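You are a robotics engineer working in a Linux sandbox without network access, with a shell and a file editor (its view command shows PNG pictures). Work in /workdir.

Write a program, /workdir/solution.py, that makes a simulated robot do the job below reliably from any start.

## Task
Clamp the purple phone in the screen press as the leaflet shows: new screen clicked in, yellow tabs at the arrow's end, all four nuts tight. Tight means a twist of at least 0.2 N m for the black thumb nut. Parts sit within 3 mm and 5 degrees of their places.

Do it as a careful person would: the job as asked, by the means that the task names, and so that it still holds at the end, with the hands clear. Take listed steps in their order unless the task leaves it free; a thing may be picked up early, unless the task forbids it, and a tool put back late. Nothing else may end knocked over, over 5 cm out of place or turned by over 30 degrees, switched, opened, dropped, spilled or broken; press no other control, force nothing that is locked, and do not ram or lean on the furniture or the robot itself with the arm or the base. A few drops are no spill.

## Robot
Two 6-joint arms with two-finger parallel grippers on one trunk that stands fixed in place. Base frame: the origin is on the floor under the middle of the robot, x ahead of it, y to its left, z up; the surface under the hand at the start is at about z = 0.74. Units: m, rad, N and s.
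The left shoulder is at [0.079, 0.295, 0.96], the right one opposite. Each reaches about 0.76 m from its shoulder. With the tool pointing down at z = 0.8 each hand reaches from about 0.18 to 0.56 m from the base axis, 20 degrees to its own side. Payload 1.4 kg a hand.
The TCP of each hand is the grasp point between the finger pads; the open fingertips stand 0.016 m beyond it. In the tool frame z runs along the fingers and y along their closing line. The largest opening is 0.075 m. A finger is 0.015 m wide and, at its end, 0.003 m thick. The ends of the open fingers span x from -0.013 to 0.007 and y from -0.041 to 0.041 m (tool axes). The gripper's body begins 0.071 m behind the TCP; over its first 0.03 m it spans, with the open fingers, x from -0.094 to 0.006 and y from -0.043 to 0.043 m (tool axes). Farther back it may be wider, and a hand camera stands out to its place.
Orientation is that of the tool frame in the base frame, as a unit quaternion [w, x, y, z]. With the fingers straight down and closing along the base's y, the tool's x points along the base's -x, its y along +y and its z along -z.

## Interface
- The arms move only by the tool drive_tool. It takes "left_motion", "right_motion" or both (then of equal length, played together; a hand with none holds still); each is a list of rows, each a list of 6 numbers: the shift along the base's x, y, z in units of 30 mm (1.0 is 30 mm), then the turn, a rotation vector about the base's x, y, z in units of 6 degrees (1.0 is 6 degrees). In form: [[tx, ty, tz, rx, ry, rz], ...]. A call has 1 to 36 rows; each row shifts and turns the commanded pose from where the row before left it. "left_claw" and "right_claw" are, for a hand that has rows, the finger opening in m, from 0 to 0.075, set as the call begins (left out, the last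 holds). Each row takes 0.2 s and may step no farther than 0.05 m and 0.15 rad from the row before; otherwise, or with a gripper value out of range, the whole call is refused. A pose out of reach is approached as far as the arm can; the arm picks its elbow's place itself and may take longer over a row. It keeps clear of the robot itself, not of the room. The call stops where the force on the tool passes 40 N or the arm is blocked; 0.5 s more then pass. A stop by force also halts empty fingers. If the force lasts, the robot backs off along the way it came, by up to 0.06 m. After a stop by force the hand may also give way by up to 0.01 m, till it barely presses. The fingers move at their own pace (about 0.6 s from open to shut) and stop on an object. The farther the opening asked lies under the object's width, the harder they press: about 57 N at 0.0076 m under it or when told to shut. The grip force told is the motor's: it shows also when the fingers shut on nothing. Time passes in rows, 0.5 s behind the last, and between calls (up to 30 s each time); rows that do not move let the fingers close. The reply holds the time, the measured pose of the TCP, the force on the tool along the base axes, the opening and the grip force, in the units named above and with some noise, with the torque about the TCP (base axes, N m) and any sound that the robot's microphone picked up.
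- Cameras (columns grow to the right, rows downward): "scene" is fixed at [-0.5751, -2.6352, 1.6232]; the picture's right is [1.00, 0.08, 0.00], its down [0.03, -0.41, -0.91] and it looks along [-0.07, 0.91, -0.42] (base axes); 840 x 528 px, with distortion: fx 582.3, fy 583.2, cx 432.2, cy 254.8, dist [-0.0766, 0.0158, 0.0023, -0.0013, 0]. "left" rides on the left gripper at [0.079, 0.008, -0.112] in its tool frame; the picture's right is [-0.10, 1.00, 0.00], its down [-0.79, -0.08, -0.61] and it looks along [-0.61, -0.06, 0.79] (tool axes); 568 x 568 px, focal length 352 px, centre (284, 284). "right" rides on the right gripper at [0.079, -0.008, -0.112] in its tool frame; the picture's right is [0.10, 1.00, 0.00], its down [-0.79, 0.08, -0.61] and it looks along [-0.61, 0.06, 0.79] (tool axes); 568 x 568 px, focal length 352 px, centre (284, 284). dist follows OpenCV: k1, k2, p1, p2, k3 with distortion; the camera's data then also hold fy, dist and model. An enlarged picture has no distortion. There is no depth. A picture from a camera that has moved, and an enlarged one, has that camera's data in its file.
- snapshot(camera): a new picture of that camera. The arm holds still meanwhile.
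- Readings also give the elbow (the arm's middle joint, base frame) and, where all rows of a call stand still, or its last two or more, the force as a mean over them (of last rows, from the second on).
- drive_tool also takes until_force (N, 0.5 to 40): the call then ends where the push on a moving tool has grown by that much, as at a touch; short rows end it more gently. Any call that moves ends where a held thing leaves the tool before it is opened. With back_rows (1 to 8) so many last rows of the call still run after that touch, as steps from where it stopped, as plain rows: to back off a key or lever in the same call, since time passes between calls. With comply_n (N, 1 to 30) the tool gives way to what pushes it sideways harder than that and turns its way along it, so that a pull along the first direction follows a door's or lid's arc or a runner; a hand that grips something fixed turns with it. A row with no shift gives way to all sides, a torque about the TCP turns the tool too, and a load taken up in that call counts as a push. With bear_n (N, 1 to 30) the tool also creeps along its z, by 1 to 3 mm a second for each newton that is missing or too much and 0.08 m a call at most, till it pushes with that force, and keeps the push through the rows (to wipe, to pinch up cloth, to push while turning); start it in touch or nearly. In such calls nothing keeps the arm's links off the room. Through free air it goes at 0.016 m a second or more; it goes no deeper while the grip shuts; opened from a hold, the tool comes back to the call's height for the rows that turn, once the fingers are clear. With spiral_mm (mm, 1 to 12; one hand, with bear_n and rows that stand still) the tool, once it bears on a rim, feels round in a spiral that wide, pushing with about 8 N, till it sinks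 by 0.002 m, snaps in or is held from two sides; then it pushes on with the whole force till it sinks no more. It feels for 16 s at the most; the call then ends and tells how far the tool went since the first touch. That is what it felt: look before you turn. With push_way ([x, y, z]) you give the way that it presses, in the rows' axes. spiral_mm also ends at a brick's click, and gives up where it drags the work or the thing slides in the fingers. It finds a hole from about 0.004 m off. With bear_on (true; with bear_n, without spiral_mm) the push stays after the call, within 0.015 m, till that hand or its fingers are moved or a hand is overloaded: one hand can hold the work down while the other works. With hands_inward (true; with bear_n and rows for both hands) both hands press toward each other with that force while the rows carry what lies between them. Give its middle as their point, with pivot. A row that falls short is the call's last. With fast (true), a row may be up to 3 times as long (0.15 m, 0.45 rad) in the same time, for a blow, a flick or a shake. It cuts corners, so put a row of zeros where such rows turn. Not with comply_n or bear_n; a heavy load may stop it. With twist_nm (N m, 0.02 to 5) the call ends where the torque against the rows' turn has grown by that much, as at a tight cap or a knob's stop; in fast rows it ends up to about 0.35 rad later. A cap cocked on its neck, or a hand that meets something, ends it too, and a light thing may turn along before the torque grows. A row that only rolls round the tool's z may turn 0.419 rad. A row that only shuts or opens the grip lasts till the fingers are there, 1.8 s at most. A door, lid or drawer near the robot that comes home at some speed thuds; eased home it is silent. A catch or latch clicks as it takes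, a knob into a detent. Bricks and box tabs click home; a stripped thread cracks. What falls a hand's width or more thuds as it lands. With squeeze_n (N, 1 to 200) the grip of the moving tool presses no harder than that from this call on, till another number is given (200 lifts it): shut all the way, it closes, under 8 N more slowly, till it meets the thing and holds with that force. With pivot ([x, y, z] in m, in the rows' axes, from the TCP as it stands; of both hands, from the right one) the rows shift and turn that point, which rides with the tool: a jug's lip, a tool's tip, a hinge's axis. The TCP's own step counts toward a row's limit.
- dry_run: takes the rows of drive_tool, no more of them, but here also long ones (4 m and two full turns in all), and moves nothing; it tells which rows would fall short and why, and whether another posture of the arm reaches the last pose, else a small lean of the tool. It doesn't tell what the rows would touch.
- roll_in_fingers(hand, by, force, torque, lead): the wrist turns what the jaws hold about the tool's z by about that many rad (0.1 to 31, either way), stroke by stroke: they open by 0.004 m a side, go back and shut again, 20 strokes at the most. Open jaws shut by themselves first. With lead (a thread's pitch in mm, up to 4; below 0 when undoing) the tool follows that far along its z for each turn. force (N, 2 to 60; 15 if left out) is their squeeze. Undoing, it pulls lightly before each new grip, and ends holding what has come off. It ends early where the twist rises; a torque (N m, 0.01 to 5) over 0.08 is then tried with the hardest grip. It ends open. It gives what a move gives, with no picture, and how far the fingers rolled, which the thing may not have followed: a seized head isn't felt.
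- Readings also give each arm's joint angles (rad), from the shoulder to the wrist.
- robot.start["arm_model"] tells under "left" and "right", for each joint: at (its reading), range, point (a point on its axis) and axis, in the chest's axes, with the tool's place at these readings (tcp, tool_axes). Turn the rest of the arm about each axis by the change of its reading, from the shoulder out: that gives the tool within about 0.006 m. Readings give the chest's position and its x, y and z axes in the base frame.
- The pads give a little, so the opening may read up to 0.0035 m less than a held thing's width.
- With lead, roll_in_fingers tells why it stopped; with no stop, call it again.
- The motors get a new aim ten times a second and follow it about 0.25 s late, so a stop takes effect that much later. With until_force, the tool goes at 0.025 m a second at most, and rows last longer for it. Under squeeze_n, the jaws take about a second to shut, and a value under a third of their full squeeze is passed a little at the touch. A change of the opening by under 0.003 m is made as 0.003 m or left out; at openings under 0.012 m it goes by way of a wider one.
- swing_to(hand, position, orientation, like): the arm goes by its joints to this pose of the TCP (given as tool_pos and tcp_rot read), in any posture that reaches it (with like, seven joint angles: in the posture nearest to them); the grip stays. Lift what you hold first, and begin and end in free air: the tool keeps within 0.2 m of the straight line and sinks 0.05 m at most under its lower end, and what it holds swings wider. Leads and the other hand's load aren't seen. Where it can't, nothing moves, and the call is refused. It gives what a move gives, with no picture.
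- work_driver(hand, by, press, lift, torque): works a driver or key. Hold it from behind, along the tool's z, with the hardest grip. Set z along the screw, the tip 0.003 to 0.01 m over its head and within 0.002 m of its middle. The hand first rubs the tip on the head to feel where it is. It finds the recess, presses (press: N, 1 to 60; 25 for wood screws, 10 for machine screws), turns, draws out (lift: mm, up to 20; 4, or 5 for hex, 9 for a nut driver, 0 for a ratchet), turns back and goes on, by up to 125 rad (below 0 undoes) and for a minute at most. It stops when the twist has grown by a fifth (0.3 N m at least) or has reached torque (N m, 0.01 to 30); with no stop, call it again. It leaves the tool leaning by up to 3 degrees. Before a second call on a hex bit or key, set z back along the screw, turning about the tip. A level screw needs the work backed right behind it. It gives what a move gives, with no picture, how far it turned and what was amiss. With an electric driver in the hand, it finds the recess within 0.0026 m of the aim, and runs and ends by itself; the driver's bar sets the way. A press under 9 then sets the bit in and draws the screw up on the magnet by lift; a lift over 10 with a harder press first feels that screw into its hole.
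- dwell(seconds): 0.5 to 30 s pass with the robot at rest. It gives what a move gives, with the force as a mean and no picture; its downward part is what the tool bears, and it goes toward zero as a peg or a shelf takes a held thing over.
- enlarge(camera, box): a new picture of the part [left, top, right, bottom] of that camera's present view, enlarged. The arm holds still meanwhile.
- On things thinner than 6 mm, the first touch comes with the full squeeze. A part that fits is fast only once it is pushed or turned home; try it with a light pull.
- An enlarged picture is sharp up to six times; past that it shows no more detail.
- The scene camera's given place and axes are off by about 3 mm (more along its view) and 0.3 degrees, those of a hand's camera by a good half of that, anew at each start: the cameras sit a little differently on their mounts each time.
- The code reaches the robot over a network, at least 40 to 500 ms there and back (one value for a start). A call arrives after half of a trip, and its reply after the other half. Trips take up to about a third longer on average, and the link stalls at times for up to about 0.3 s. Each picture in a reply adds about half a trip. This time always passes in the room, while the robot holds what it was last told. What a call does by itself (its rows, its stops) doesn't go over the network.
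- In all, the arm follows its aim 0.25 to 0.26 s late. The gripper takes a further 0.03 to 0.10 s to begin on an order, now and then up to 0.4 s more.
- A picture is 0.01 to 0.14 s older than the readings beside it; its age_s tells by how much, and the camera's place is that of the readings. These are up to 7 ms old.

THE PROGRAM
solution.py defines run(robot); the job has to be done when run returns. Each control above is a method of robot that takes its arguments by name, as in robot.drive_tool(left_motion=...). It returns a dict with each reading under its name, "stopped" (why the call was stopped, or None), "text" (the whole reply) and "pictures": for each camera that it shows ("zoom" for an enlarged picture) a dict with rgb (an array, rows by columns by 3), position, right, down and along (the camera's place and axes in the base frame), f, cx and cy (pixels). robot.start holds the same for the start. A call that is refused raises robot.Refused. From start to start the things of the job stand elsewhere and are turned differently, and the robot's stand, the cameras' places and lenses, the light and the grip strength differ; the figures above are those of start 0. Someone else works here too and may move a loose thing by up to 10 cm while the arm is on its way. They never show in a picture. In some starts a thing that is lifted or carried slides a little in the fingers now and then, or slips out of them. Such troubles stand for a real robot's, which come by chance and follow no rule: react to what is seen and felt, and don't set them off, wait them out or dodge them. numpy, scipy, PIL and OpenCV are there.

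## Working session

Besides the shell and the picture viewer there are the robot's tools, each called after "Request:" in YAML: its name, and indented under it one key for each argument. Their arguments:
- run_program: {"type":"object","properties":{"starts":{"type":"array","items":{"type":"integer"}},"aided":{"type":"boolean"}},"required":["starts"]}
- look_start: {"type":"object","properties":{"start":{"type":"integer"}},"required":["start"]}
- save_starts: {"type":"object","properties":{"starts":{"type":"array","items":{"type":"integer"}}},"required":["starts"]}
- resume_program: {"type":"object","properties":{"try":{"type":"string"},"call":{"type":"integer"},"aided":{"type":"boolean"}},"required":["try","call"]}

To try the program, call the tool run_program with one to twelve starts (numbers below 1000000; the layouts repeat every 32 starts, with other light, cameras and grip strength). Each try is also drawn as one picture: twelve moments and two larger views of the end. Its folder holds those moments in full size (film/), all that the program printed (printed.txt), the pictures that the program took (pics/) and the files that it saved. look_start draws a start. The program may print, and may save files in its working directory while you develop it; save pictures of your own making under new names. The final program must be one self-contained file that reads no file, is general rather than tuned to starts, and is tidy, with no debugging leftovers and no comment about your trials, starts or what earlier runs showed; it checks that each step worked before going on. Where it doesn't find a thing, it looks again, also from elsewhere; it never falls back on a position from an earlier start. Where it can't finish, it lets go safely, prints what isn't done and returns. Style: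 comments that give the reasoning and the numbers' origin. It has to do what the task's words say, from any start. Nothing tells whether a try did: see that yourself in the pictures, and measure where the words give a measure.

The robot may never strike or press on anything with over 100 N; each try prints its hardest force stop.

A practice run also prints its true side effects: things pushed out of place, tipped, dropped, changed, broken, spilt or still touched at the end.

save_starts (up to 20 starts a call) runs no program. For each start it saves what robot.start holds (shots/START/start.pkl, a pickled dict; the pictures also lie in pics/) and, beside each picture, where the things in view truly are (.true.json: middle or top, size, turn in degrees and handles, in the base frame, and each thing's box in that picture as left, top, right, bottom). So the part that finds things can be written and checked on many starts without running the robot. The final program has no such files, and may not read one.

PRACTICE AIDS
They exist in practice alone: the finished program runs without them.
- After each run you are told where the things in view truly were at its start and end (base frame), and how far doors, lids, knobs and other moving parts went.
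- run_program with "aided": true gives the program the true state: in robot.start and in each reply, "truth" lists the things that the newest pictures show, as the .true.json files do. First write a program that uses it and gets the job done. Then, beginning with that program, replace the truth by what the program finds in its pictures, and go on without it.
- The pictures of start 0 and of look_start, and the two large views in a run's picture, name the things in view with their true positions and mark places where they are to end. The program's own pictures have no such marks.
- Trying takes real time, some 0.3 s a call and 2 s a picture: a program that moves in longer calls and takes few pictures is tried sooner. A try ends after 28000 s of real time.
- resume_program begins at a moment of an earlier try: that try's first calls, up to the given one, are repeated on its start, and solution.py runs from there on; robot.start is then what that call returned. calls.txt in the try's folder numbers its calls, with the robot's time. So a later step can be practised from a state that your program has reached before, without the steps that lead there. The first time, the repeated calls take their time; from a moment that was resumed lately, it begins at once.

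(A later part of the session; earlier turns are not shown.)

```bash
cd /workdir/dev; cat src/30_vision.py src/40_arm.py
```

```text
# ---------------------------------------------------------------- fitting shapes to a picture

def nominal_mount(hand):
    """The hand camera in the tool frame (x right, y down, z along its view), from the robot's data."""
    s = SIDE[hand]
    mount = shift(0.079, 0.0078 * s, -0.1123)
    mount[:3, :3] = Rotation.from_matrix([[-0.0973 * s, -0.7870, -0.6092],
                                          [0.9953, -0.0769 * s, -0.0595 * s],
                                          [0.0, -0.6120, 0.7908]]).as_matrix()
    return mount


def soft(x):
    return 0.5 + 0.5 * np.tanh(x)


def membership(rgb, colour):
    """How far (0 to 1) white-balanced pixels have the colour; ratios, so that shade doesn't count."""
    r, g, b = rgb[..., 0], rgb[..., 1], rgb[..., 2]
    level = np.maximum(np.maximum(r, g), b) + 12
    if colour == "blue":
        return soft(((b - np.maximum(r, 0.5 * (r + g))) / level - 0.25) / 0.15) * soft((b - g) / level / 0.1 + 0.5)
    if colour == "red":
        return soft(((r - np.maximum(g, b)) / level - 0.25) / 0.15)
    if colour == "yellow":
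        return soft(((np.minimum(r, g) - b) / level - 0.27) / 0.12)
    if colour == "unpurple":
        return -membership(rgb, "purple")
    if colour == "purple":
        return soft(((np.minimum(r, b) - g) / level - 0.06) / 0.06)
    green = soft(((g - 0.5 * (r + b)) / level - 0.09) / 0.06) * soft((g - r) / level / 0.05 - 1)
    if colour == "green":
        return green
    if colour == "grey":
        return 1 - green
    if colour == "steel":
        return np.log(rgb.min(-1) + 8) / 1.5
    brightness = np.log(rgb.mean(-1) + 8) / 1.5
    if colour == "tab":
        # Glare on the glass bleaches the yellow, but leaves it lighter than the black round it.
        return brightness + membership(rgb, "yellow")
    if colour == "silver":
        # The plate is a few per cent bluer than the white rests.
        return brightness + 4 * np.clip((b - g) / level, -0.1, 0.07)
    return -brightness


class Body:
    """A shape at a pose."""

    def __init__(self, kind, pose, pieces=None):
        self.kind, self.pose = kind, pose
        self.pieces = pieces or SHAPES[kind]
        self.support = 0.0   # share of the visible outline that the last fit found
        self.samples = 0
        self.ends_known = kind not in TWO_WAY
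        self.on = None       # the body that it is seated on

    @property
    def merit(self):
        """Above zero where the last fit found the body: half of its outline, and enough of that."""
        return self.support - 0.5 if self.samples >= 12 else -1.0


class View:
    """One hand-camera picture, with the tool pose it is believed to be taken from."""

    def __init__(self, picture, tool, mount, fingers, gain=(1.0, 1.0, 1.0)):
        # A camera that exposes long burns white things out. What is burnt was brighter, and is put back so.
        raw = picture["rgb"].astype(np.float32)
        self.burnt = np.clip((raw.min(-1) - 238) / 14, 0, 1) * (np.mean(gain) < 0.85)
        self.rgb = raw * (1 + 0.15 * self.burnt[..., None]) * np.float32(gain)
        self.f = picture["f"]
        self.centre = np.array([picture["cx"], picture["cy"]]) - 0.5
        self.size = np.array(self.rgb.shape[1::-1])
        self.tool, self.mount, self.fingers = tool, mount, fingers[:-1]

    @property
    def camera(self):
        return self.tool @ self.mount

    def project(self, points):
        local = apply(inv(self.camera), points)
        return self.centre + self.f * local[..., :2] / np.maximum(local[..., 2:], 0.005)

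    def rays(self, pixels):
        local = np.concatenate([(pixels - self.centre) / self.f, np.ones_like(pixels[..., :1])], -1)
        return local @ self.camera[:3, :3].T

    def on_level(self, pixels, z):
        rays, eye = self.rays(np.asarray(pixels, float)), self.camera[:3, 3]
        return eye + rays * ((z - eye[2]) / np.minimum(rays[..., 2:], -1e-3))

    def sees(self, pixels, border=0):
        return np.all((pixels >= border) & (pixels < self.size - 1 - border), axis=-1)

    def silhouette(self, pieces, pose):
        mask = np.zeros(self.rgb.shape[:2], np.uint8)
        for piece in pieces:
            if not piece.mark:
                hull = cv2.convexHull(np.clip(self.project(apply(pose, piece.points)), -9e3, 9e3).astype(np.float32))
                cv2.fillConvexPoly(mask, (hull * 8).astype(np.int32), 1, shift=3)
        return mask


def ray_entry(planes, eye, rays, margin=0.0):
    """Where (in units of the rays) they enter a convex solid, or infinity where they miss it."""
    along = rays @ planes[:, :3].T
    along = np.where(np.abs(along) < 1e-12, 1e-12, along)
    t = -(planes[:, :3] @ eye + planes[:, 3] - margin) / along
    enter, leave = np.where(along < 0, t, -9e9).max(1), np.where(along > 0, t, 9e9).min(1)
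    return np.where((enter < leave) & (leave > 0), enter, np.inf)


def outline(view, body, scene, spacing=5.0):
    """Points (body frame) on the body's visible outlines, their outward picture normals and pieces."""
    eye = view.camera[:3, 3]
    points, normals, owners = [], [], []
    for index, piece in enumerate(body.pieces):
        world = apply(body.pose, piece.points)
        if piece.colour is None or apply(inv(view.camera), world)[:, 2].min() < 0.02:
            continue
        # Seen slantwise a mark is only a few pixels wide; the plate's large top lasts longer.
        sight = eye - world.mean(0)
        if piece.mark and piece.mark * sight @ body.pose[:3, 2] < (0.08 if body.kind == "plate" else 0.2) * norm(sight):
            continue
        pixels = view.project(world)
        order = cv2.convexHull(pixels.astype(np.float32), returnPoints=False)[:, 0]
        order = np.r_[order, order[0]]
        sides = np.diff(pixels[order], axis=0)
        lengths = np.maximum(np.hypot(*sides.T), 1e-6)
        ends = np.r_[0, np.cumsum(lengths)]
        at = np.arange(0.5, ends[-1] / spacing) * spacing
        side = np.clip(np.searchsorted(ends, at) - 1, 0, len(sides) - 1)
        part = ((at - ends[side]) / lengths[side])[:, None]
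        points.append(piece.points[order[side]] * (1 - part) + piece.points[order[side + 1]] * part)
        normals.append(sides[side][:, ::-1] * [1, -1] / lengths[side, None])
        owners.append(np.full(len(at), index))
    if not points:
        return np.zeros((0, 3)), np.zeros((0, 2)), np.zeros(0, int)
    points, normals, owners = np.vstack(points), np.vstack(normals), np.concatenate(owners)
    world = apply(body.pose, points)
    pixels = view.project(world)
    keep = view.sees(pixels, 4)
    points, normals, owners, world, pixels = (a[keep] for a in (points, normals, owners, world, pixels))
    colours = np.array([piece.colour or "" for piece in body.pieces])[owners]
    solid = np.array([not piece.mark for piece in body.pieces])[owners]
    beside = view.rays(pixels + 2 * normals)
    keep = np.ones(len(points), bool)
    others = [other for other in scene if other is not body]
    if body.kind != "fingers":
        others.append(Body("fingers", view.tool, view.fingers))
    for other in [body] + others:
        back = inv(other.pose)
        local_eye, sight, past = apply(back, eye), (world - eye) @ back[:3, :3].T, beside @ back[:3, :3].T
        # Things that are known less exactly than the body's own pieces hide a little more.
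        margin = 0.0 if other is body else 0.8 * MM
        for index, piece in enumerate(other.pieces):
            if piece.mark or not may_overlap(view, other, piece, pixels):
                continue
            foreign = ~((other is body) & (owners == index))
            keep &= ~(foreign & (ray_entry(piece.planes, local_eye, sight, margin) < 0.995))
            alike = foreign & solid & (colours == piece.colour)
            if alike.any():
                keep &= ~(alike & np.isfinite(ray_entry(piece.planes, local_eye, past, margin)))
    return points[keep], normals[keep], owners[keep]


def may_overlap(view, body, piece, pixels):
    if not len(pixels):
        return False
    corners = view.project(apply(body.pose, piece.points))
    return np.all(corners.min(0) < pixels.max(0) + 20) and np.all(corners.max(0) > pixels.min(0) - 20)


def find_edges(view, pixels, normals, colours, reach):
    """For each outline point, the offset (px) to the edge where its colour ends, and the edge's strength."""
    steps = np.arange(-reach - 4, reach + 4.1, 0.5)
    profile = 0
    for aside in (-1.2, 0, 1.2):
        grid = (pixels + aside * normals[:, ::-1] * [1, -1])[:, None] + steps[:, None] * normals[:, None]
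        profile = profile + cv2.remap(view.rgb, grid.astype(np.float32), None, cv2.INTER_LINEAR,
                                      borderMode=cv2.BORDER_REPLICATE) / 3
    inside = np.zeros(profile.shape[:2])
    for colour in set(colours):
        inside[colours == colour] = membership(profile[colours == colour], colour)
    drop = -gaussian_filter1d(inside, 1.6, axis=1, order=1, mode="nearest") * 5
    score = drop * (1 - 0.5 * (steps / reach) ** 2) * (np.abs(steps) <= reach)
    best = np.clip(score.argmax(1), 8, len(steps) - 9)
    rows = np.arange(len(best))[:, None]
    # Ratios shift an edge towards its darker side; the plain colour step close by has no such bias.
    near = best[:, None] + np.arange(-3, 4)
    change = profile[rows[:, 0], best + 4] - profile[rows[:, 0], best - 4]
    slope = np.einsum("nkc,nc->nk", gaussian_filter1d(profile, 1.4, axis=1, order=1)[rows, near], change)
    peak = np.clip(slope.argmax(1), 1, 5)
    left, mid, right = (slope[rows[:, 0], peak + k] for k in (-1, 0, 1))
    fine = np.clip(0.5 * (left - right) / np.minimum(left - 2 * mid + right, -1e-6), -1, 1)
    return steps[best] + 0.5 * (peak - 3 + fine), drop[rows[:, 0], best]


def measure(view, body, scene, reach):
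    points, normals, owners = outline(view, body, scene)
    if len(points) < 6:
        return None
    pixels = view.project(apply(body.pose, points))
    offsets, strength = find_edges(view, pixels, normals, np.array([body.pieces[i].colour for i in owners]), reach)
    return points, normals, pixels + offsets[:, None] * normals, np.clip((strength - 0.03) / 0.08, 0, 1), owners


def residuals(view, body, found):
    """Distances (px) of the outline from the found edges, and how they change with each point's place."""
    points, normals, targets = found[:3]
    world = apply(body.pose, points)
    local = apply(inv(view.camera), world)
    gradient = np.c_[normals, -(normals * local[:, :2]).sum(1) / local[:, 2]] * view.f / local[:, 2:]
    return ((view.project(world) - targets) * normals).sum(1), gradient @ view.camera[:3, :3].T, world


def spread(*sigmas):
    return np.diag(np.concatenate(sigmas) ** 2)


def fit(view, bodies, covariance, scene=(), reaches=(10, 5, 2.5), guesses=None):
    """Move the bodies and the tool till the outlines lie on the picture's edges.

    covariance is the prior for their steps (the tool's last); the posterior is returned.
    guesses gives some bodies a pose to start the search from."""
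    scene = list(bodies) + [other for other in scene if other not in bodies]
    prior, size = np.linalg.inv(covariance), len(covariance)
    first = [body.pose for body in bodies] + [view.tool]
    for body in bodies:
        body.pose = (guesses or {}).get(body, body.pose)
    for reach in reaches:
        found = [measure(view, body, scene, reach) for body in bodies]
        for scale in (0.6 * reach, 0.4 * reach, 0.3 * reach, 0.25 * reach):
            now = [body.pose for body in bodies] + [view.tool]
            matrix = prior.copy()
            vector = -prior @ np.concatenate([between(a, b) for a, b in zip(first, now)])
            for k, (body, edges) in enumerate(zip(bodies, found)):
                if edges is None:
                    continue
                error, gradient, world = residuals(view, body, edges)
                jacobian = np.zeros((len(error), size))
                jacobian[:, 6 * k:6 * k + 6] = np.c_[gradient, np.cross(world - body.pose[:3, 3], gradient)]
                jacobian[:, -6:] = -np.c_[gradient, np.cross(world - view.tool[:3, 3], gradient)]
                # Neighbouring points share their errors, so each counts as if it were good to 1 px only.
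                weight = edges[3] / (1 + (error / scale) ** 2) ** 2 / max(1.0, scale)
                matrix += jacobian.T @ (weight[:, None] * jacobian)
                vector -= jacobian.T @ (weight * error)
            step = np.linalg.solve(matrix, vector).reshape(-1, 6)
            for body, change in zip(bodies, step):
                body.pose = moved(body.pose, change)
            view.tool = moved(view.tool, step[-1])
    for body, edges in zip(bodies, found):
        body.samples, body.support = 0, 0.0
        if edges is not None:
            close = np.abs(residuals(view, body, edges)[0]) < max(1.0, view.f / 700)
            body.samples, body.support = len(close), float(np.mean(close * edges[3]))
    return np.linalg.inv(matrix)


# ---------------------------------------------------------------- the arms

class Trouble(Exception):
    """A step did not work."""


class Lost(Trouble):
    """A thing is not, or may not be, where the map has it."""

    def __init__(self, body, how="is not where it was"):
        super().__init__(f"the {body.kind} {how}")
        self.body = body


class Ears:
    """The robot, listened to at every call: the screen snaps as it goes home and pops if it comes out.
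    A reply tells one such sound only, and a picture's reply none, so each is followed by a listen for the next."""

    def __init__(self, robot):
        self.robot, self.start, self.clicked = robot, robot.start, False

    def heard(self, reply):
        sound = re.search("heard:.*(snap|pop)", reply["text"])
        if sound:
            self.clicked = sound[1] == "snap"
        return sound

    def __getattr__(self, control):
        def call(**arguments):
            try:
                reply = last = getattr(self.robot, control)(**arguments)
            except self.robot.Refused as refusal:
                raise Trouble(f"{control} was refused: {refusal}") from refusal
            for _ in range(6):
                if not self.heard(last):
                    break
                last = self.robot.dwell(seconds=0.5)
            return reply
        return call


# What parts the true tool pose from the read one, as one sigma each: joint offsets, bending per N m
# at three joints, the stand's place; then what changes with every move: joint play and a remainder.
ERROR_SIGMA = np.r_[np.array([1, 1.5, 1.5, 3, 3, 3]) * DEG, np.full(3, 0.1 * DEG), np.full(3, 2 * MM),
                    np.full(6, 0.12 * DEG), np.full(3, 0.3 * MM)]
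PASSING = slice(12, 21)
OPEN = 0.075
PAD_GIVE = 0.4 * MM   # a held thing is about this much wider than the opening reads
TOUCH = 8.0           # N; after a shake, friction alone shows as up to 4 N upward
# Joint friction holds the arm up to 0.25 degrees (wrist: 0.4) off its aim; a fading shake frees it.
SHAKE = np.array([0.3, 0.3, -0.3, 0.85, 0.85, 1.0]) * DEG


class Arm:
    """One arm. Poses given to its moves are true ones; the error model turns them into aims."""

    def __init__(self, robot, hand, world):
        self.robot, self.hand, self.world = robot, hand, world
        self.reply = robot.start
        self.aim = self.reading
        self.errors = np.zeros(len(ERROR_SIGMA))
        self.mount = nominal_mount(hand)
        self.calibrated = False
        self.gain = np.ones(3)
        self.held = None      # the body in the fingers
        self.in_hand = None   # its pose in the tool frame
        self.hold_seen = False
        self.hold_width = 0.0
        world.enter(self, ERROR_SIGMA)

    @property
    def reading(self):
        w, x, y, z = self.reply[self.hand + "_tcp_rot"]
        pose = shift(*self.reply[self.hand + "_tool_pos"])
        pose[:3, :3] = Rotation.from_quat([x, y, z, w]).as_matrix()
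        return pose

    @property
    def width(self):
        return self.reply[self.hand + "_grip_width"]

    @property
    def tool(self):
        return self.truly(self.reading)

    def bending(self, q, errors):
        bend = errors[:6] + errors[12:18]
        bend[1:4] += errors[6:9] * gravity_torques(self.hand, q)
        return bend

    def truly(self, reading, errors=None):
        errors = self.errors if errors is None else errors
        q = inverse(self.hand, reading)
        return (shift(*(errors[9:12] + errors[18:])) @ forward(self.hand, q + self.bending(q, errors))
                @ inv(forward(self.hand, q)) @ reading)

    def joints_for(self, pose):
        q = inverse(self.hand, shift(*-(self.errors[9:12] + self.errors[18:])) @ pose)
        return q - self.bending(q, self.errors)

    def aim_for(self, pose):
        """The reading that goes with a true pose; beyond reach, with the nearest pose on the stretched arm."""
        q = self.joints_for(pose)
        return forward(self.hand, q + max(0.0, STRETCHED + 0.1 - q[2]) * np.array([0, -0.49, 1, -0.51, 0, 0]))

    def room_at(self, pose):
        """A hand that truly points further in than it reads has its wrist further out; past 12 mm that costs reach."""
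        q = self.joints_for(pose)
        joints = room(q, max(0.0, (WRIST + HAND) * self.errors[1:4].sum() - 0.012))
        return joints if pose[0, 3] > 0.42 else min(joints, 0.025 + 6 * stand_gap(forward(self.hand, q)))

    def sensitivity(self):
        """How the true tool pose changes with each error."""
        reading = self.reading
        tool = self.truly(reading)
        return np.array([between(tool, self.truly(reading, self.errors + 1e-5 * unit)) / 1e-5
                         for unit in np.eye(len(self.errors))]).T

    def drive(self, aims, opening=None, **options):
        """Send the aim through these read poses; false if the robot stopped or fell short."""
        rows, last = [], self.aim
        for aim in aims:
            step = between(last, aim)
            count = int(max(norm(step[:3]) / 0.045, norm(step[3:]) / 0.14)) + 1
            rows += [np.r_[step[:3] / 0.03, step[3:] / (6 * DEG)] / count] * count
            last = aim
        # Rows count to two decimals, so what is rounded off one is carried over to the next.
        rows = np.diff(np.cumsum(rows, axis=0).round(2), axis=0, prepend=0).round(2).tolist()
        if opening is not None:
            options[self.hand + "_claw"] = float(np.clip(opening, 0, OPEN))
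        start, complete = self.aim, True
        for first in range(0, len(rows), 36):
            self.reply = self.robot.drive_tool(**{self.hand + "_motion": rows[first:first + 36]}, **options)
            if self.reply["stopped"] or "short by" in self.reply["text"]:
                complete = False
                break
        # After a stop the robot has put its aim to where the tool is.
        self.aim = last if complete else self.reading
        self.world.forget(self, 0.0 if max(norm(between(start, aim)) for aim in aims) > 0.05 else 0.7)
        if self.held:
            self.held.pose = self.tool @ self.in_hand
            if self.width < self.hold_width - 0.005 or "left the tool" in (self.reply["stopped"] or ""):
                body, self.held = self.held, None
                raise Lost(body)
        return complete

    def line(self, pose, pace=0.02):
        """Aims along the straight line to a true pose, one for each pace (m) or 0.1 rad."""
        start = self.truly(self.aim)
        step = between(start, pose)
        count = int(max(norm(step[:3]) / pace, norm(step[3:]) / 0.1)) + 1
        return [self.aim_for(moved(start, step * k / count)) for k in range(1, count + 1)]

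    def shaken(self, aims, strength=1.5):
        """The aims with a fading shake on them, which ends at the last one."""
        aims = aims + aims[-1:] * max(5, 10 - len(aims))
        fade = np.minimum(1, np.arange(len(aims), 0, -1) / 10) * (-1) ** np.arange(len(aims))
        return [forward(self.hand, inverse(self.hand, aim) + SHAKE * strength * k)
                for aim, k in zip(aims, fade)] + aims[-1:]

    def glide(self, pose, pace=0.02, opening=None):
        return self.drive(self.line(pose, pace), opening)

    def settle(self, pose, within=0.6 * MM):
        """Bring the tool to a pose in free air, taking out friction and the sag under a load.
        False if something holds it up or it keeps falling short."""
        shortfalls = 0
        for attempt in range(10):
            shortfalls += not self.drive(self.shaken(self.line(pose, 0.01)))
            if self.reply["stopped"] or self.reply[self.hand + "_force"][2] > TOUCH or shortfalls == 3:
                return False
            error = between(self.aim, self.reading)
            off = norm(error[:2]) + 0.25 * abs(error[2]) + 0.03 * norm(error[3:])
            # Each attempt ends up to a millimetre off by chance, so a small error is hardly fed back.
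            self.aim = moved(self.aim, (0.25 if off < 2.5 * MM else 0.75) * error)
            if off < within * (1 + attempt / 5):
                break
        return True

    def bear_down(self, aims, force, **options):
        """Go through the aims while the tool sinks, truly plumb, till it bears with this force."""
        way = between(self.aim_for(self.tool), self.aim_for(raised(self.tool, -0.01)))[:3]
        self.drive(aims, bear_n=force, push_way=[float(v) for v in way / norm(way)], **options)
        self.aim = self.reading

    def lift_off(self, height=0.04):
        """Straight up out of touch. A push leaves the aim deeper than the tool, which may take a second go."""
        self.right_elbow()
        goal = self.within_reach(raised(self.tool, height))
        for _ in range(2):
            self.aim = self.reading
            self.glide(goal, 0.006)
            if norm(between(self.tool, goal) / np.repeat([0.012, 4 * DEG], 3)) < 1:
                break

    def right_elbow(self):
        """A push can force the elbow through its stretch. Swings by the joints, each 55 mm up, bring it back."""
        for _ in range(4):
            if self.reply[self.hand + "_joint angles"][3] > STRETCHED:
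                return
            q = inverse(self.hand, self.reading) + [0, -0.15, 0.1, 0.05, 0, 0]
            self.aim = forward(self.hand, q)
            x, y, z, w = Rotation.from_matrix(self.aim[:3, :3]).as_quat().tolist()
            self.reply = self.robot.swing_to(hand=self.hand, position=self.aim[:3, 3].tolist(), orientation=[w, x, y, z],
                                             like=np.insert(q, 2, 0).tolist())

    def within_reach(self, pose, most=28 * DEG, load=np.eye(4)):
        """The pose (of the tool, or of a load in it), leaned outward as far as it takes to reach it."""
        outward = pose[:3, 3] - swivel_axis(self.hand)
        axis = np.cross(outward, UP) / norm(outward[:2])
        tried = [moved(pose, np.r_[0, 0, 0, axis * angle]) for angle in np.linspace(0, most, 15)]
        return max(tried, key=lambda lean: min(self.room_at(lean @ inv(load)), 0.02))

    def require(self, complete):
        """A move through free air may fall short a little, but nothing should stop it."""
        if not complete and self.reply["stopped"]:
            raise Trouble(f"the {self.hand} arm was stopped: {self.reply['stopped']}")

    def grip(self, opening, force=None, rows=2):
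        self.drive([self.aim] * rows, opening, **({} if force is None else {"squeeze_n": force}))

    def view_of(self, picture, wide=True):
        if wide:
            self.gain = white_balance(picture["rgb"], self.gain)
        fingers = hand_shape(round(self.width + (PAD_GIVE if self.held else 0), 4))
        return View(picture, self.tool, self.mount, fingers, self.gain)

    def look(self, at=None, radius=None):
        """A picture; enlarged to the ball round a point, if one is given."""
        if at is None:
            return self.view_of(self.robot.snapshot(camera=self.hand)["pictures"][self.hand])
        wide = self.robot.start["pictures"][self.hand]
        size = wide["rgb"].shape[0]
        local = apply(inv(self.tool @ self.mount), at)
        half = int(np.clip(wide["f"] * radius / local[2], size / 10, size / 2))
        u, v = np.clip([wide["cx"], wide["cy"]] + wide["f"] * local[:2] / local[2], half, size - half).astype(int)
        box = [int(u - half), int(v - half), int(u + half), int(v + half)]
        return self.view_of(self.robot.enlarge(camera=self.hand, box=box)["pictures"]["zoom"], wide=False)
```

```bash
cd /workdir/dev; cat src/50_world.py src/55_find.py src/57_map.py
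```

```text
# ---------------------------------------------------------------- the map

FIXED = np.full(6, 1e-6)


def lever(rider, body):
    """The matrix that takes a small step of the body to that of a thing fixed on it."""
    matrix = np.eye(6)
    matrix[:3, 3:] = np.cross(rider.pose[:3, 3] - body.pose[:3, 3], np.eye(3))
    return matrix


class World:
    """The bodies and both arms' errors, estimated together (a Kalman filter): the same level things,
    seen from many postures, tell how far each arm truly is from its readings."""

    def __init__(self):
        self.bodies = []
        self.slots = {}
        self.covariance = np.zeros((0, 0))

    def enter(self, thing, sigma, on=None):
        """Take a thing in, or forget what was known of it beyond sigma. On another body, it rides with that."""
        if thing not in self.slots:
            self.slots[thing] = np.arange(len(sigma)) + len(self.covariance)
            self.covariance = np.pad(self.covariance, (0, len(sigma)))
        slot = self.slots[thing]
        link = np.zeros((len(slot), len(self.covariance)))
        if on:
            link[:, self.slots[on]] = lever(thing, on)
        self.covariance[slot, :] = link @ self.covariance
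        self.covariance[:, slot] = self.covariance @ link.T
        self.covariance[slot, slot] += np.square(sigma)
        if isinstance(thing, Body):
            thing.on = on
            self.bodies += [thing] * (thing not in self.bodies)

    def blur(self, body, sigma):
        """The body, and what rides on it, may have moved by about sigma."""
        link = np.zeros((len(self.covariance), 6))
        for other in [body] + self.riders(body):
            link[self.slots[other]] = lever(other, body) * sigma
        self.covariance += link @ link.T

    def move(self, body, change):
        for other in [body] + self.riders(body):
            other.pose = change @ other.pose

    def riders(self, body):
        return [other for other in self.bodies if other.on is body]

    def forget(self, arm, kept):
        """A move has shaken the joints' play anew."""
        slot = self.slots[arm][PASSING]
        arm.errors[PASSING] *= kept
        self.covariance[slot, :] *= kept
        self.covariance[:, slot] *= kept
        self.covariance[slot, slot] += (1 - kept ** 2) * ERROR_SIGMA[PASSING] ** 2

    def of_kind(self, kind):
        return [body for body in self.bodies if body.kind == kind]

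    def selection(self, arm, bodies):
        """The matrix that takes the filter's state to steps of the bodies and of the tool."""
        matrix = np.zeros((6 * len(bodies) + 6, len(self.covariance)))
        for k, body in enumerate(bodies):
            matrix[6 * k + np.arange(6), self.slots[body]] = 1
        matrix[-6:, self.slots[arm]] = arm.sensitivity()
        return matrix

    def tool_covariance(self, arm):
        matrix = self.selection(arm, [])
        return matrix @ self.covariance @ matrix.T

    def observe(self, arm, view, bodies, reaches=(10, 5, 2.5), guesses=None):
        """Fit the bodies to a picture just taken and learn from those that are really there."""
        while bodies:
            view.tool = arm.tool
            before = [body.pose for body in bodies] + [view.tool]
            matrix = self.selection(arm, bodies)
            prior = matrix @ self.covariance @ matrix.T + 1e-11 * np.eye(len(matrix))
            posterior = fit(view, bodies, prior, self.bodies, reaches, guesses)
            step = np.concatenate([between(a, b) for a, b in zip(before, [body.pose for body in bodies] + [view.tool])])
            for body, pose in zip(bodies, before):
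                body.pose = pose
            worst = min(bodies, key=lambda body: body.merit)
            if worst.merit < 0:
                bodies = [body for body in bodies if body is not worst]
                continue
            gain = np.linalg.solve(prior, matrix @ self.covariance).T
            self.covariance = self.covariance - gain @ (prior - posterior) @ gain.T
            self.covariance = (self.covariance + self.covariance.T) / 2
            change = gain @ step
            for thing, slot in self.slots.items():
                if isinstance(thing, Arm):
                    thing.errors += change[slot]
                else:
                    thing.pose = moved(thing.pose, change[slot])
            break
        view.tool = arm.tool
        if arm.held:
            arm.held.pose = view.tool @ arm.in_hand
        return bodies


# ---------------------------------------------------------------- finding things anywhere in a picture

MAT = np.array([112.0, 157.0, 140.0])   # the green mat's colour where the rests come out neutral
REST_TOP, RAIL_TOP = 5.0, 12.0
# For each kind: the colour of its patch, and the height (mm) at which it lies at first.
LOOKS = {"base": ("red", 0), "phone": ("purple", RAIL_TOP), "screen": ("dark", RAIL_TOP), "pad": ("yellow", RAIL_TOP),
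         "bar": ("red", RAIL_TOP), "stop": ("blue", 0), "plate": ("silver", RAIL_TOP)}


def white_balance(rgb, last):
    """Gains that give the mat its known colour; past 1.8 it is only the mat in the hand's shadow."""
    mat = membership(rgb.astype(np.float32), "green") > 0.7
    gain = MAT / np.median(rgb[mat], axis=0) if mat.sum() > 8000 else last
    return gain if gain.mean() < 1.8 else last


def work_area(view):
    """Pixels that show the table within the arms' reach and are clear of the hand."""
    grid = np.stack(np.meshgrid(*map(np.arange, view.size)), -1)
    ground = view.on_level(grid, TABLE)
    hand = cv2.dilate(view.silhouette(view.fingers, view.tool), np.ones((3, 3)), iterations=int(view.f / 90))
    return (ground[..., 0] > 0.13) & (ground[..., 0] < 0.76) & (np.abs(ground[..., 1]) < 0.72) & (hand == 0)


def patches(view, colour, area, thinnest=1):
    """The filled patches of a colour, as masks, without spurs thinner than so many pixels."""
    smooth = cv2.GaussianBlur(view.rgb, (0, 0), 1.2 if colour == "silver" else 0.7)
    top, tint = smooth.max(-1), (smooth[..., 2] - smooth[..., 1]) / (smooth.max(-1) + 12)
    if colour == "silver":
        masks = [(tint > least) & (tint < 0.15) & (top > 150) for least in (0.005, 0.02, 0.035)]
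    elif colour == "dark":
        # Shadows are nearly as dark, so several limits are tried; those on the mat are a little green.
        masks = [(top < most) & (top - smooth.min(-1) < 30) for most in (32, 42, 56, 75, 105)]
        masks.append(masks[-1] & (membership(smooth, "green") < 0.5))
    else:
        masks = [membership(smooth, colour) > 0.5]
    for mask in masks:
        mask = cv2.morphologyEx((mask & area).astype(np.uint8), cv2.MORPH_CLOSE, np.ones((3, 3)),
                                iterations=3 if colour in ("purple", "red") else 1)
        mask = cv2.morphologyEx(mask, cv2.MORPH_OPEN, np.ones((thinnest, thinnest)))
        for contour in cv2.findContours(mask, cv2.RETR_EXTERNAL, cv2.CHAIN_APPROX_SIMPLE)[0]:
            if colour != "blue":
                contour = cv2.convexHull(contour)
            if cv2.contourArea(contour) > 120:
                patch = cv2.drawContours(np.zeros_like(mask), [contour], -1, 1, -1)
                # Only the phone is a ring of its colour; inside it are a dark and a pale part.
                if colour == "purple" or mask[patch > 0].mean() > 0.75:
                    yield patch


def middle(mask):
    moments = cv2.moments(mask, True)
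    return np.array([moments["m10"], moments["m01"]]) / max(moments["m00"], 1)


def contour_of(patch):
    return cv2.findContours(patch, cv2.RETR_EXTERNAL, cv2.CHAIN_APPROX_SIMPLE)[0][0][:, 0]


def extent(view, patch, z):
    """Length (m) and direction of a patch that is taken to lie at this height."""
    _, sides, angle = cv2.minAreaRect((view.on_level(contour_of(patch), z)[:, :2] / MM).astype(np.float32))
    return max(sides) * MM, (angle + 90 * (sides[1] > sides[0])) * DEG


def patches_by_tab(view, area, z=TABLE + 0.03):
    """On the press the screen's black runs into shadows, but its tab (25 mm long) tells where it would lie."""
    tab = SHAPES["screen"][1].points.mean(0)
    for patch in patches(view, "yellow", area):
        length, along = extent(view, patch, z)
        for turn in (np.pi / 2, -np.pi / 2) if 0.019 < length < 0.032 else ():
            pose = flat(*view.on_level(middle(patch), z), along + turn) @ shift(*-tab)
            shape = view.silhouette(SHAPES["screen"], pose)
            if np.percentile(view.rgb[shape > 0].mean(-1), 70) < 90:
                yield shape


def patches_by_shadow(view, area):
    """Burnt out, the plate is no bluer than its rest, but its shadow still frames it. The picture is laid flat,
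    at 2 mm a pixel, and searched for a burnt oblong of the plate's size in a pale frame."""
    if np.mean(view.burnt * area) < 0.01:
        return
    x, y = np.mgrid[0.13:0.76:0.002, -0.72:0.72:0.002]
    pixels = view.project(np.dstack([x, y, np.full(x.shape, TABLE + (RAIL_TOP + 10) * MM)])).astype(np.float32)
    pale = (view.rgb.min(-1) > 0.8 * view.rgb.max(-1)) & (view.rgb.min(-1) > 90)
    burnt, shade = (cv2.remap(np.float32(share * area), pixels, None, cv2.INTER_LINEAR)
                    for share in (view.burnt, (1 - view.burnt) * pale))
    half, tried = SHAPES["plate"][1].points.max(0)[:2], []
    for yaw in np.arange(0, 180, 4) * DEG:
        local = np.dstack(np.mgrid[-0.076:0.077:0.002, -0.076:0.077:0.002]) @ rot_z(yaw)[:2, :2]
        outside = (np.abs(local) - half).max(-1)
        inner, frame = outside < -0.001, np.abs(outside - 0.003) < 0.002
        score = 2 * cv2.filter2D(burnt, -1, inner / inner.sum()) + cv2.filter2D(shade, -1, frame / frame.sum()) - 2
        tried.append((score.max(), flat(x.flat[score.argmax()], y.flat[score.argmax()], TABLE + RAIL_TOP * MM, yaw)))
    score, pose = max(tried, key=lambda item: item[0])
    if score > 0.2:
        yield view.silhouette(SHAPES["plate"], pose)


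def lay_on(view, patch, pieces, pose):
    """Slide a pose along the table till its silhouette lies on the patch; gives their overlap too."""
    z = apply(pose, pieces[0].points)[:, 2].mean()
    aim = view.on_level(middle(patch), z)
    pose = shift(*(aim - apply(pose, pieces[0].points).mean(0))) @ pose
    mask = view.silhouette(pieces, pose)
    if mask.any():
        pose = shift(*(aim - view.on_level(middle(mask), z))) @ pose
        mask = view.silhouette(pieces, pose)
    return cv2.countNonZero(mask & patch) / cv2.countNonZero(mask | patch), pose


def yellow_end(view, body):
    """How yellow the place of the body's tab or arrow is, less the place it would have if turned round."""
    mark = next(piece for piece in body.pieces if piece.mark and piece.colour in ("yellow", "tab"))
    inner = mark.points.mean(0) + 0.4 * (mark.points - mark.points.mean(0))
    shades = []
    for pose in (body.pose, body.pose @ rot_z(np.pi)):
        pixels = view.project(apply(pose, inner))
        u, v = np.rint(pixels[view.sees(pixels)]).astype(int).T
        shades.append(membership(view.rgb[v, u], "yellow").sum() / len(inner))
    return shades[0] - shades[1]


def detect(view, kind, tool_covariance, area, astray=False, attitude=np.eye(4)):
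    """Bodies of a kind that the picture shows, placed as seen from the tool's believed pose.
    One that has gone astray may lean, and lie anywhere from the mat up to the top of the stack."""
    colour = LOOKS[kind][0]
    levels = TABLE + np.array([0, 12, 25, 40, 55] if astray else [LOOKS[kind][1]]) * MM
    doubt = np.r_[0.02, 0.02, 0.008 if astray else 0.001, np.array([8, 8, 15] if astray else [0.3, 0.3, 15]) * DEG]
    pieces = SHAPES[kind][:3 if kind == "stop" else 1]
    length = np.ptp(pieces[0].points, axis=0).max()
    tool, found = view.tool, []
    if kind in ("screen", "plate") and not astray:
        # The open phone is dark inside and has a pale frame.
        for patch in patches(view, "purple", area):
            area = area & (patch == 0) if patch.sum() > 1500 else area
    for patch in chain(patches(view, colour, area), patches_by_tab(view, area) if kind == "screen" and astray else (),
                       patches_by_shadow(view, area) if kind == "plate" else ()):
        size, along = extent(view, patch, levels[0] + 0.01)
        if not 0.75 < size / length < 1.6:
            continue
        turns = np.arange(0, 360, 10) if kind == "stop" else (-8, -4, 0, 4, 8)
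        tried = sorted((lay_on(view, patch, pieces, flat(0, 0, z, along + turn * DEG) @ grounded(kind, attitude))
                        for turn, z in product(turns, levels)), key=lambda item: -item[0])
        # A stop seen from its back looks much like one turned round, so both ways are fitted.
        tried = tried[:1] + [item for item in tried if item[1][:3, 1] @ tried[0][1][:3, 1] < -0.8][:1]
        fitted = []
        for overlap, pose in tried:
            if overlap > 0.62:
                body = Body(kind, pose)
                covariance = spread(doubt, np.zeros(6))
                covariance[6:, 6:] = tool_covariance + 1e-10 * np.eye(6)
                fit(view, [body], covariance, reaches=(12, 8, 5, 3, 2.5)[not astray:])
                body.pose, view.tool = tool @ inv(view.tool) @ body.pose, tool
                fitted.append(body)
        body = max(fitted, key=lambda body: body.merit, default=None)
        if body is None or body.merit < 0.1 or any(norm((body.pose - old.pose)[:2, 3]) < 0.015 for old in found):
            continue
        shape = view.silhouette(pieces, body.pose)
        if area[shape > 0].mean() < 0.85 or not view.sees(view.project(apply(body.pose, pieces[0].points)), -8).all():
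            continue
        if kind in ("base", "phone", "screen"):
            vote = yellow_end(view, body)
            body.ends_known = abs(vote) > 0.4
            body.pose = body.pose @ rot_z(np.pi * (vote < 0))
        found.append(body)
    return found


def dark_spots(view, ground=TABLE):
    """Dark patches of a nut's size (17 by 26 to 29 by 31 mm across the line of sight), with their places."""
    eye, found = view.camera[:3, 3], []
    thinnest = int(view.f * 0.002 / (eye[2] - TABLE)) * 2 + 1
    for patch in patches(view, "dark", work_area(view), thinnest):
        place = view.on_level(middle(patch), ground + 0.01)
        rays = view.rays(contour_of(patch))
        rim = rays / np.linalg.norm(rays, axis=1, keepdims=True) * norm(place - eye)
        across = np.linalg.svd([place - eye])[2][1:]
        sides = cv2.minAreaRect((rim @ across.T / MM).astype(np.float32))[1]
        fresh = all(cv2.countNonZero(patch ^ old) > 0.1 * cv2.countNonZero(old) for old in found)
        if min(sides) > 13 and 22 < max(sides) < 38 and fresh:
            found.append(patch)
            yield place, patch


def adjust_nut(view, pose, scene, leeway):
    """A nut fitted from this pose, from which it may lean by about leeway degrees."""
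    nut, tool = Body("nut", pose), view.tool
    sigma = np.array([5, 5, 2.5]) * MM, np.array([1, 1, 0.1 if leeway < 2 else 1]) * leeway * DEG
    fit(view, [nut], spread(*sigma, FIXED), scene, np.array([5, 3, 2]) * view.f / 500)
    view.tool = tool
    return nut


def fit_nut(view, patch, scene, ground=TABLE + REST_TOP / 2 * MM):
    """The nut that explains a dark patch best; upright unless another way fits clearly better. It may lie
    upright, upside down, on its rim, or leaning. Its apparent size tells the mat from a rest."""
    ways = [(0, 0), (180, 0)] + list(product((25, 45, 68, 90), range(0, 360, 20)))
    laid = [lay_on(view, patch, SHAPES["nut"][:2], grounded("nut", rot_z(heading * DEG) @ rot_y(tilt * DEG), ground))
            for tilt, heading in ways]
    fitted = []
    for index, (_, pose) in enumerate(laid[:2] + sorted(laid[2:], key=lambda item: -item[0])[:4]):
        nut = adjust_nut(view, pose, scene, 1 if index < 2 else 12)
        if index < 2 or tilt_of(nut.pose) > 12 * DEG:
            fitted.append((nut.merit + (0.08 if index == 0 else 0), nut))
    return max(fitted, key=lambda item: item[0])[1]


# A thing that lies level on a known surface: its place and turn are open, the rest is all but known.
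LYING = np.r_[0.05, 0.05, 0.3 * MM, np.array([0.15, 0.15, 20]) * DEG]
# The same for a thing that has just been found again, lying squarely or leaning on something.
SQUARE = np.r_[np.array([3, 3, 0.5]) * MM, np.array([0.3, 0.3, 4]) * DEG]
LEANING = np.r_[np.array([4, 4, 4]) * MM, np.array([5, 5, 5]) * DEG]
# What a stray thing may lie on: mat, rest, rails, base, bed, stops, plate, bars.
SURFACES = TABLE + np.array([0, REST_TOP, RAIL_TOP, PLATE_TOP, BED_TOP, 30, 42, 49, 59]) * MM
SINGLE = ("base", "phone", "screen", "pad")
# Sightings nearer than this (m) are of the same thing; the bars lie only 55 mm apart.
SAME = {"bar": 0.027, "stop": 0.04}
TRUE_NUT = 0.76   # a nut in clear view shows 0.9 of its outline; shadows and the leaflet's print match 0.7 at best


def levelled(pose, height):
    return flat(pose[0, 3], pose[1, 3], TABLE + height * MM, yaw_of(pose))


def turned_like(seen, pose):
    """Where a picture doesn't tell the two ends apart, they are taken to lie as in pose."""
    return seen.pose @ rot_z(np.pi * (not seen.ends_known and seen.pose[:3, 0] @ pose[:3, 0] < 0))


def register(world, arm, view, kinds):
    """Put what a survey picture shows of these kinds on the map, or improve what is on it."""
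    view.tool = arm.tool
    area, guesses = work_area(view), {}
    for kind in kinds:
        for seen in detect(view, kind, world.tool_covariance(arm), area):
            known = [body for body in world.of_kind(kind) if norm((body.pose - seen.pose)[:2, 3]) < SAME.get(kind, 0.06)
                     and turned_like(seen, body.pose)[:3, 0] @ body.pose[:3, 0] > 0.9]
            if not known and (seen.ends_known or kind in TWO_WAY):
                known = [Body(kind, levelled(seen.pose, LOOKS[kind][1]))]
                world.enter(known[0], LYING)
            if known and not known[0].on:
                guesses[known[0]] = turned_like(seen, known[0].pose)
    return world.observe(arm, view, list(guesses), (4, 3, 2.5), guesses)


def register_nuts(world, view):
    """Put the dark spots that could be nuts on the map; how each one lies is seen later, from close by."""
    seen = []
    for place, patch in dark_spots(view):
        known = [body for body in world.of_kind("nut") if norm(body.pose[:2, 3] - place[:2]) < 0.02]
        nut = known[0] if known else Body("nut", flat(*place[:2], TABLE, 0))
        others = [solid for body in world.bodies if body.kind != "nut" for solid in solids(body.pieces, body.pose)]
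        if nut in seen or gap(solids(nut.pieces, raised(nut.pose, 0.005)), others, 0.001) < -0.006:
            continue
        nut.support = fit_nut(view, patch, world.bodies).support
        if nut.support > TRUE_NUT:
            seen.append(nut)
            if not known:
                world.enter(nut, LYING)
    return seen


def strays(world, view, kind, tool_covariance):
    """What a picture shows of a kind beyond the things on the map, each with the attitude it is nearest to."""
    if kind == "nut":
        nuts = [fit_nut(view, patch, world.bodies) for _, patch in dark_spots(view)]
        found = [(nut, None) for nut in nuts if nut.support > TRUE_NUT]
    else:
        found = [(body, rot_y(tip * DEG)) for tip in ((0, 90, -90) if kind == "stop" else (0,))
                 for body in detect(view, kind, tool_covariance, work_area(view), kind != "base", rot_y(tip * DEG))]
    for body, attitude in found:
        shape = view.silhouette(body.pieces, body.pose) > 0
        if (body.ends_known or kind in TWO_WAY) and shape.any() and all(
                view.silhouette(other.pieces, other.pose)[shape].mean() < 0.6 for other in world.of_kind(kind)):
            yield body, attitude


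def explanations(view, body, attitude):
    """One picture leaves open how far off a thing is. These are the poses along its line of sight at which
    it would lie squarely on some surface, and lastly the leaning one that was seen."""
    pose = body.pose
    if attitude is not None:
        pose = flat(*pose[:3, 3], np.arctan2(-pose[0, 1], pose[1, 1])) @ attitude
    centre, eye = apply(body.pose, body.pieces[0].points).mean(0), view.camera[:3, 3]
    for level in SURFACES[:1] if body.kind == "base" else SURFACES:
        lying = grounded(body.kind, pose, level)
        now = apply(lying, body.pieces[0].points).mean(0)
        yield shift(*(eye + (centre - eye) * (now[2] - eye[2]) / (centre[2] - eye[2]) - now)) @ lying, SQUARE
    yield body.pose, LEANING


def agreement(views, body, sigma, scene):
    """Fit a body to several pictures in turn; gives the share of its outline that all of them then bear out."""
    covariance, found, sought = spread(sigma), 0.0, 20.0
    for last, (view, tool_covariance) in product((False, True), views):
        prior, tool = spread(FIXED, FIXED), view.tool
        prior[:6, :6] += 0.0 if last else covariance
        prior[6:, 6:] += tool_covariance
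        posterior = fit(view, [body], prior, scene, (2.5,) if last else (6, 3, 2.5))
        view.tool = tool
        if last:
            found, sought = found + body.support * body.samples, sought + body.samples
        else:
            covariance = posterior[:6, :6] + spread(sigma / 4)
    return found / sought


def relocate(world, views, kind):
    """Enter the one stray thing of a kind that the pictures agree on best, if there is any."""
    tried = []
    for view, tool_covariance in views:
        for seen, attitude in strays(world, view, kind, tool_covariance):
            for pose, sigma in explanations(view, seen, attitude):
                body = Body(kind, pose)
                near = [item for item in views if item[0].sees(item[0].project(pose[:3, 3]))]
                tried.append((agreement(near, body, sigma, world.bodies) - 0.04 * (sigma is LEANING), body, sigma))
    score, body, sigma = max(tried, key=lambda item: item[0], default=(0.0, None, None))
    if score > 0.55:
        world.enter(body, sigma)
    return score > 0.55


def light_behind_fingers(view):
    """Whether the black fingertips stand out all round."""
    tips = view.silhouette(view.fingers[::4], view.tool)
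    hand = cv2.dilate(view.silhouette(view.fingers, view.tool), np.ones((3, 3)), iterations=6)
    behind = cv2.dilate(tips, np.ones((3, 3)), iterations=25) > hand
    return np.mean(view.rgb[behind].mean(-1) < 105) < 0.02


def near_edge(view):
    """x of the table's near edge; where the mat fills the picture to its top, it is a little nearer still."""
    rows, columns = np.nonzero((membership(view.rgb, "green") > 0.8) & (view.rgb[..., 1] > 110))
    x = np.percentile(view.on_level(np.c_[columns, rows], TABLE)[:, 0], 1)
    return x - (0.035 if np.mean(rows < 5) > 0.005 else 0.005)
```

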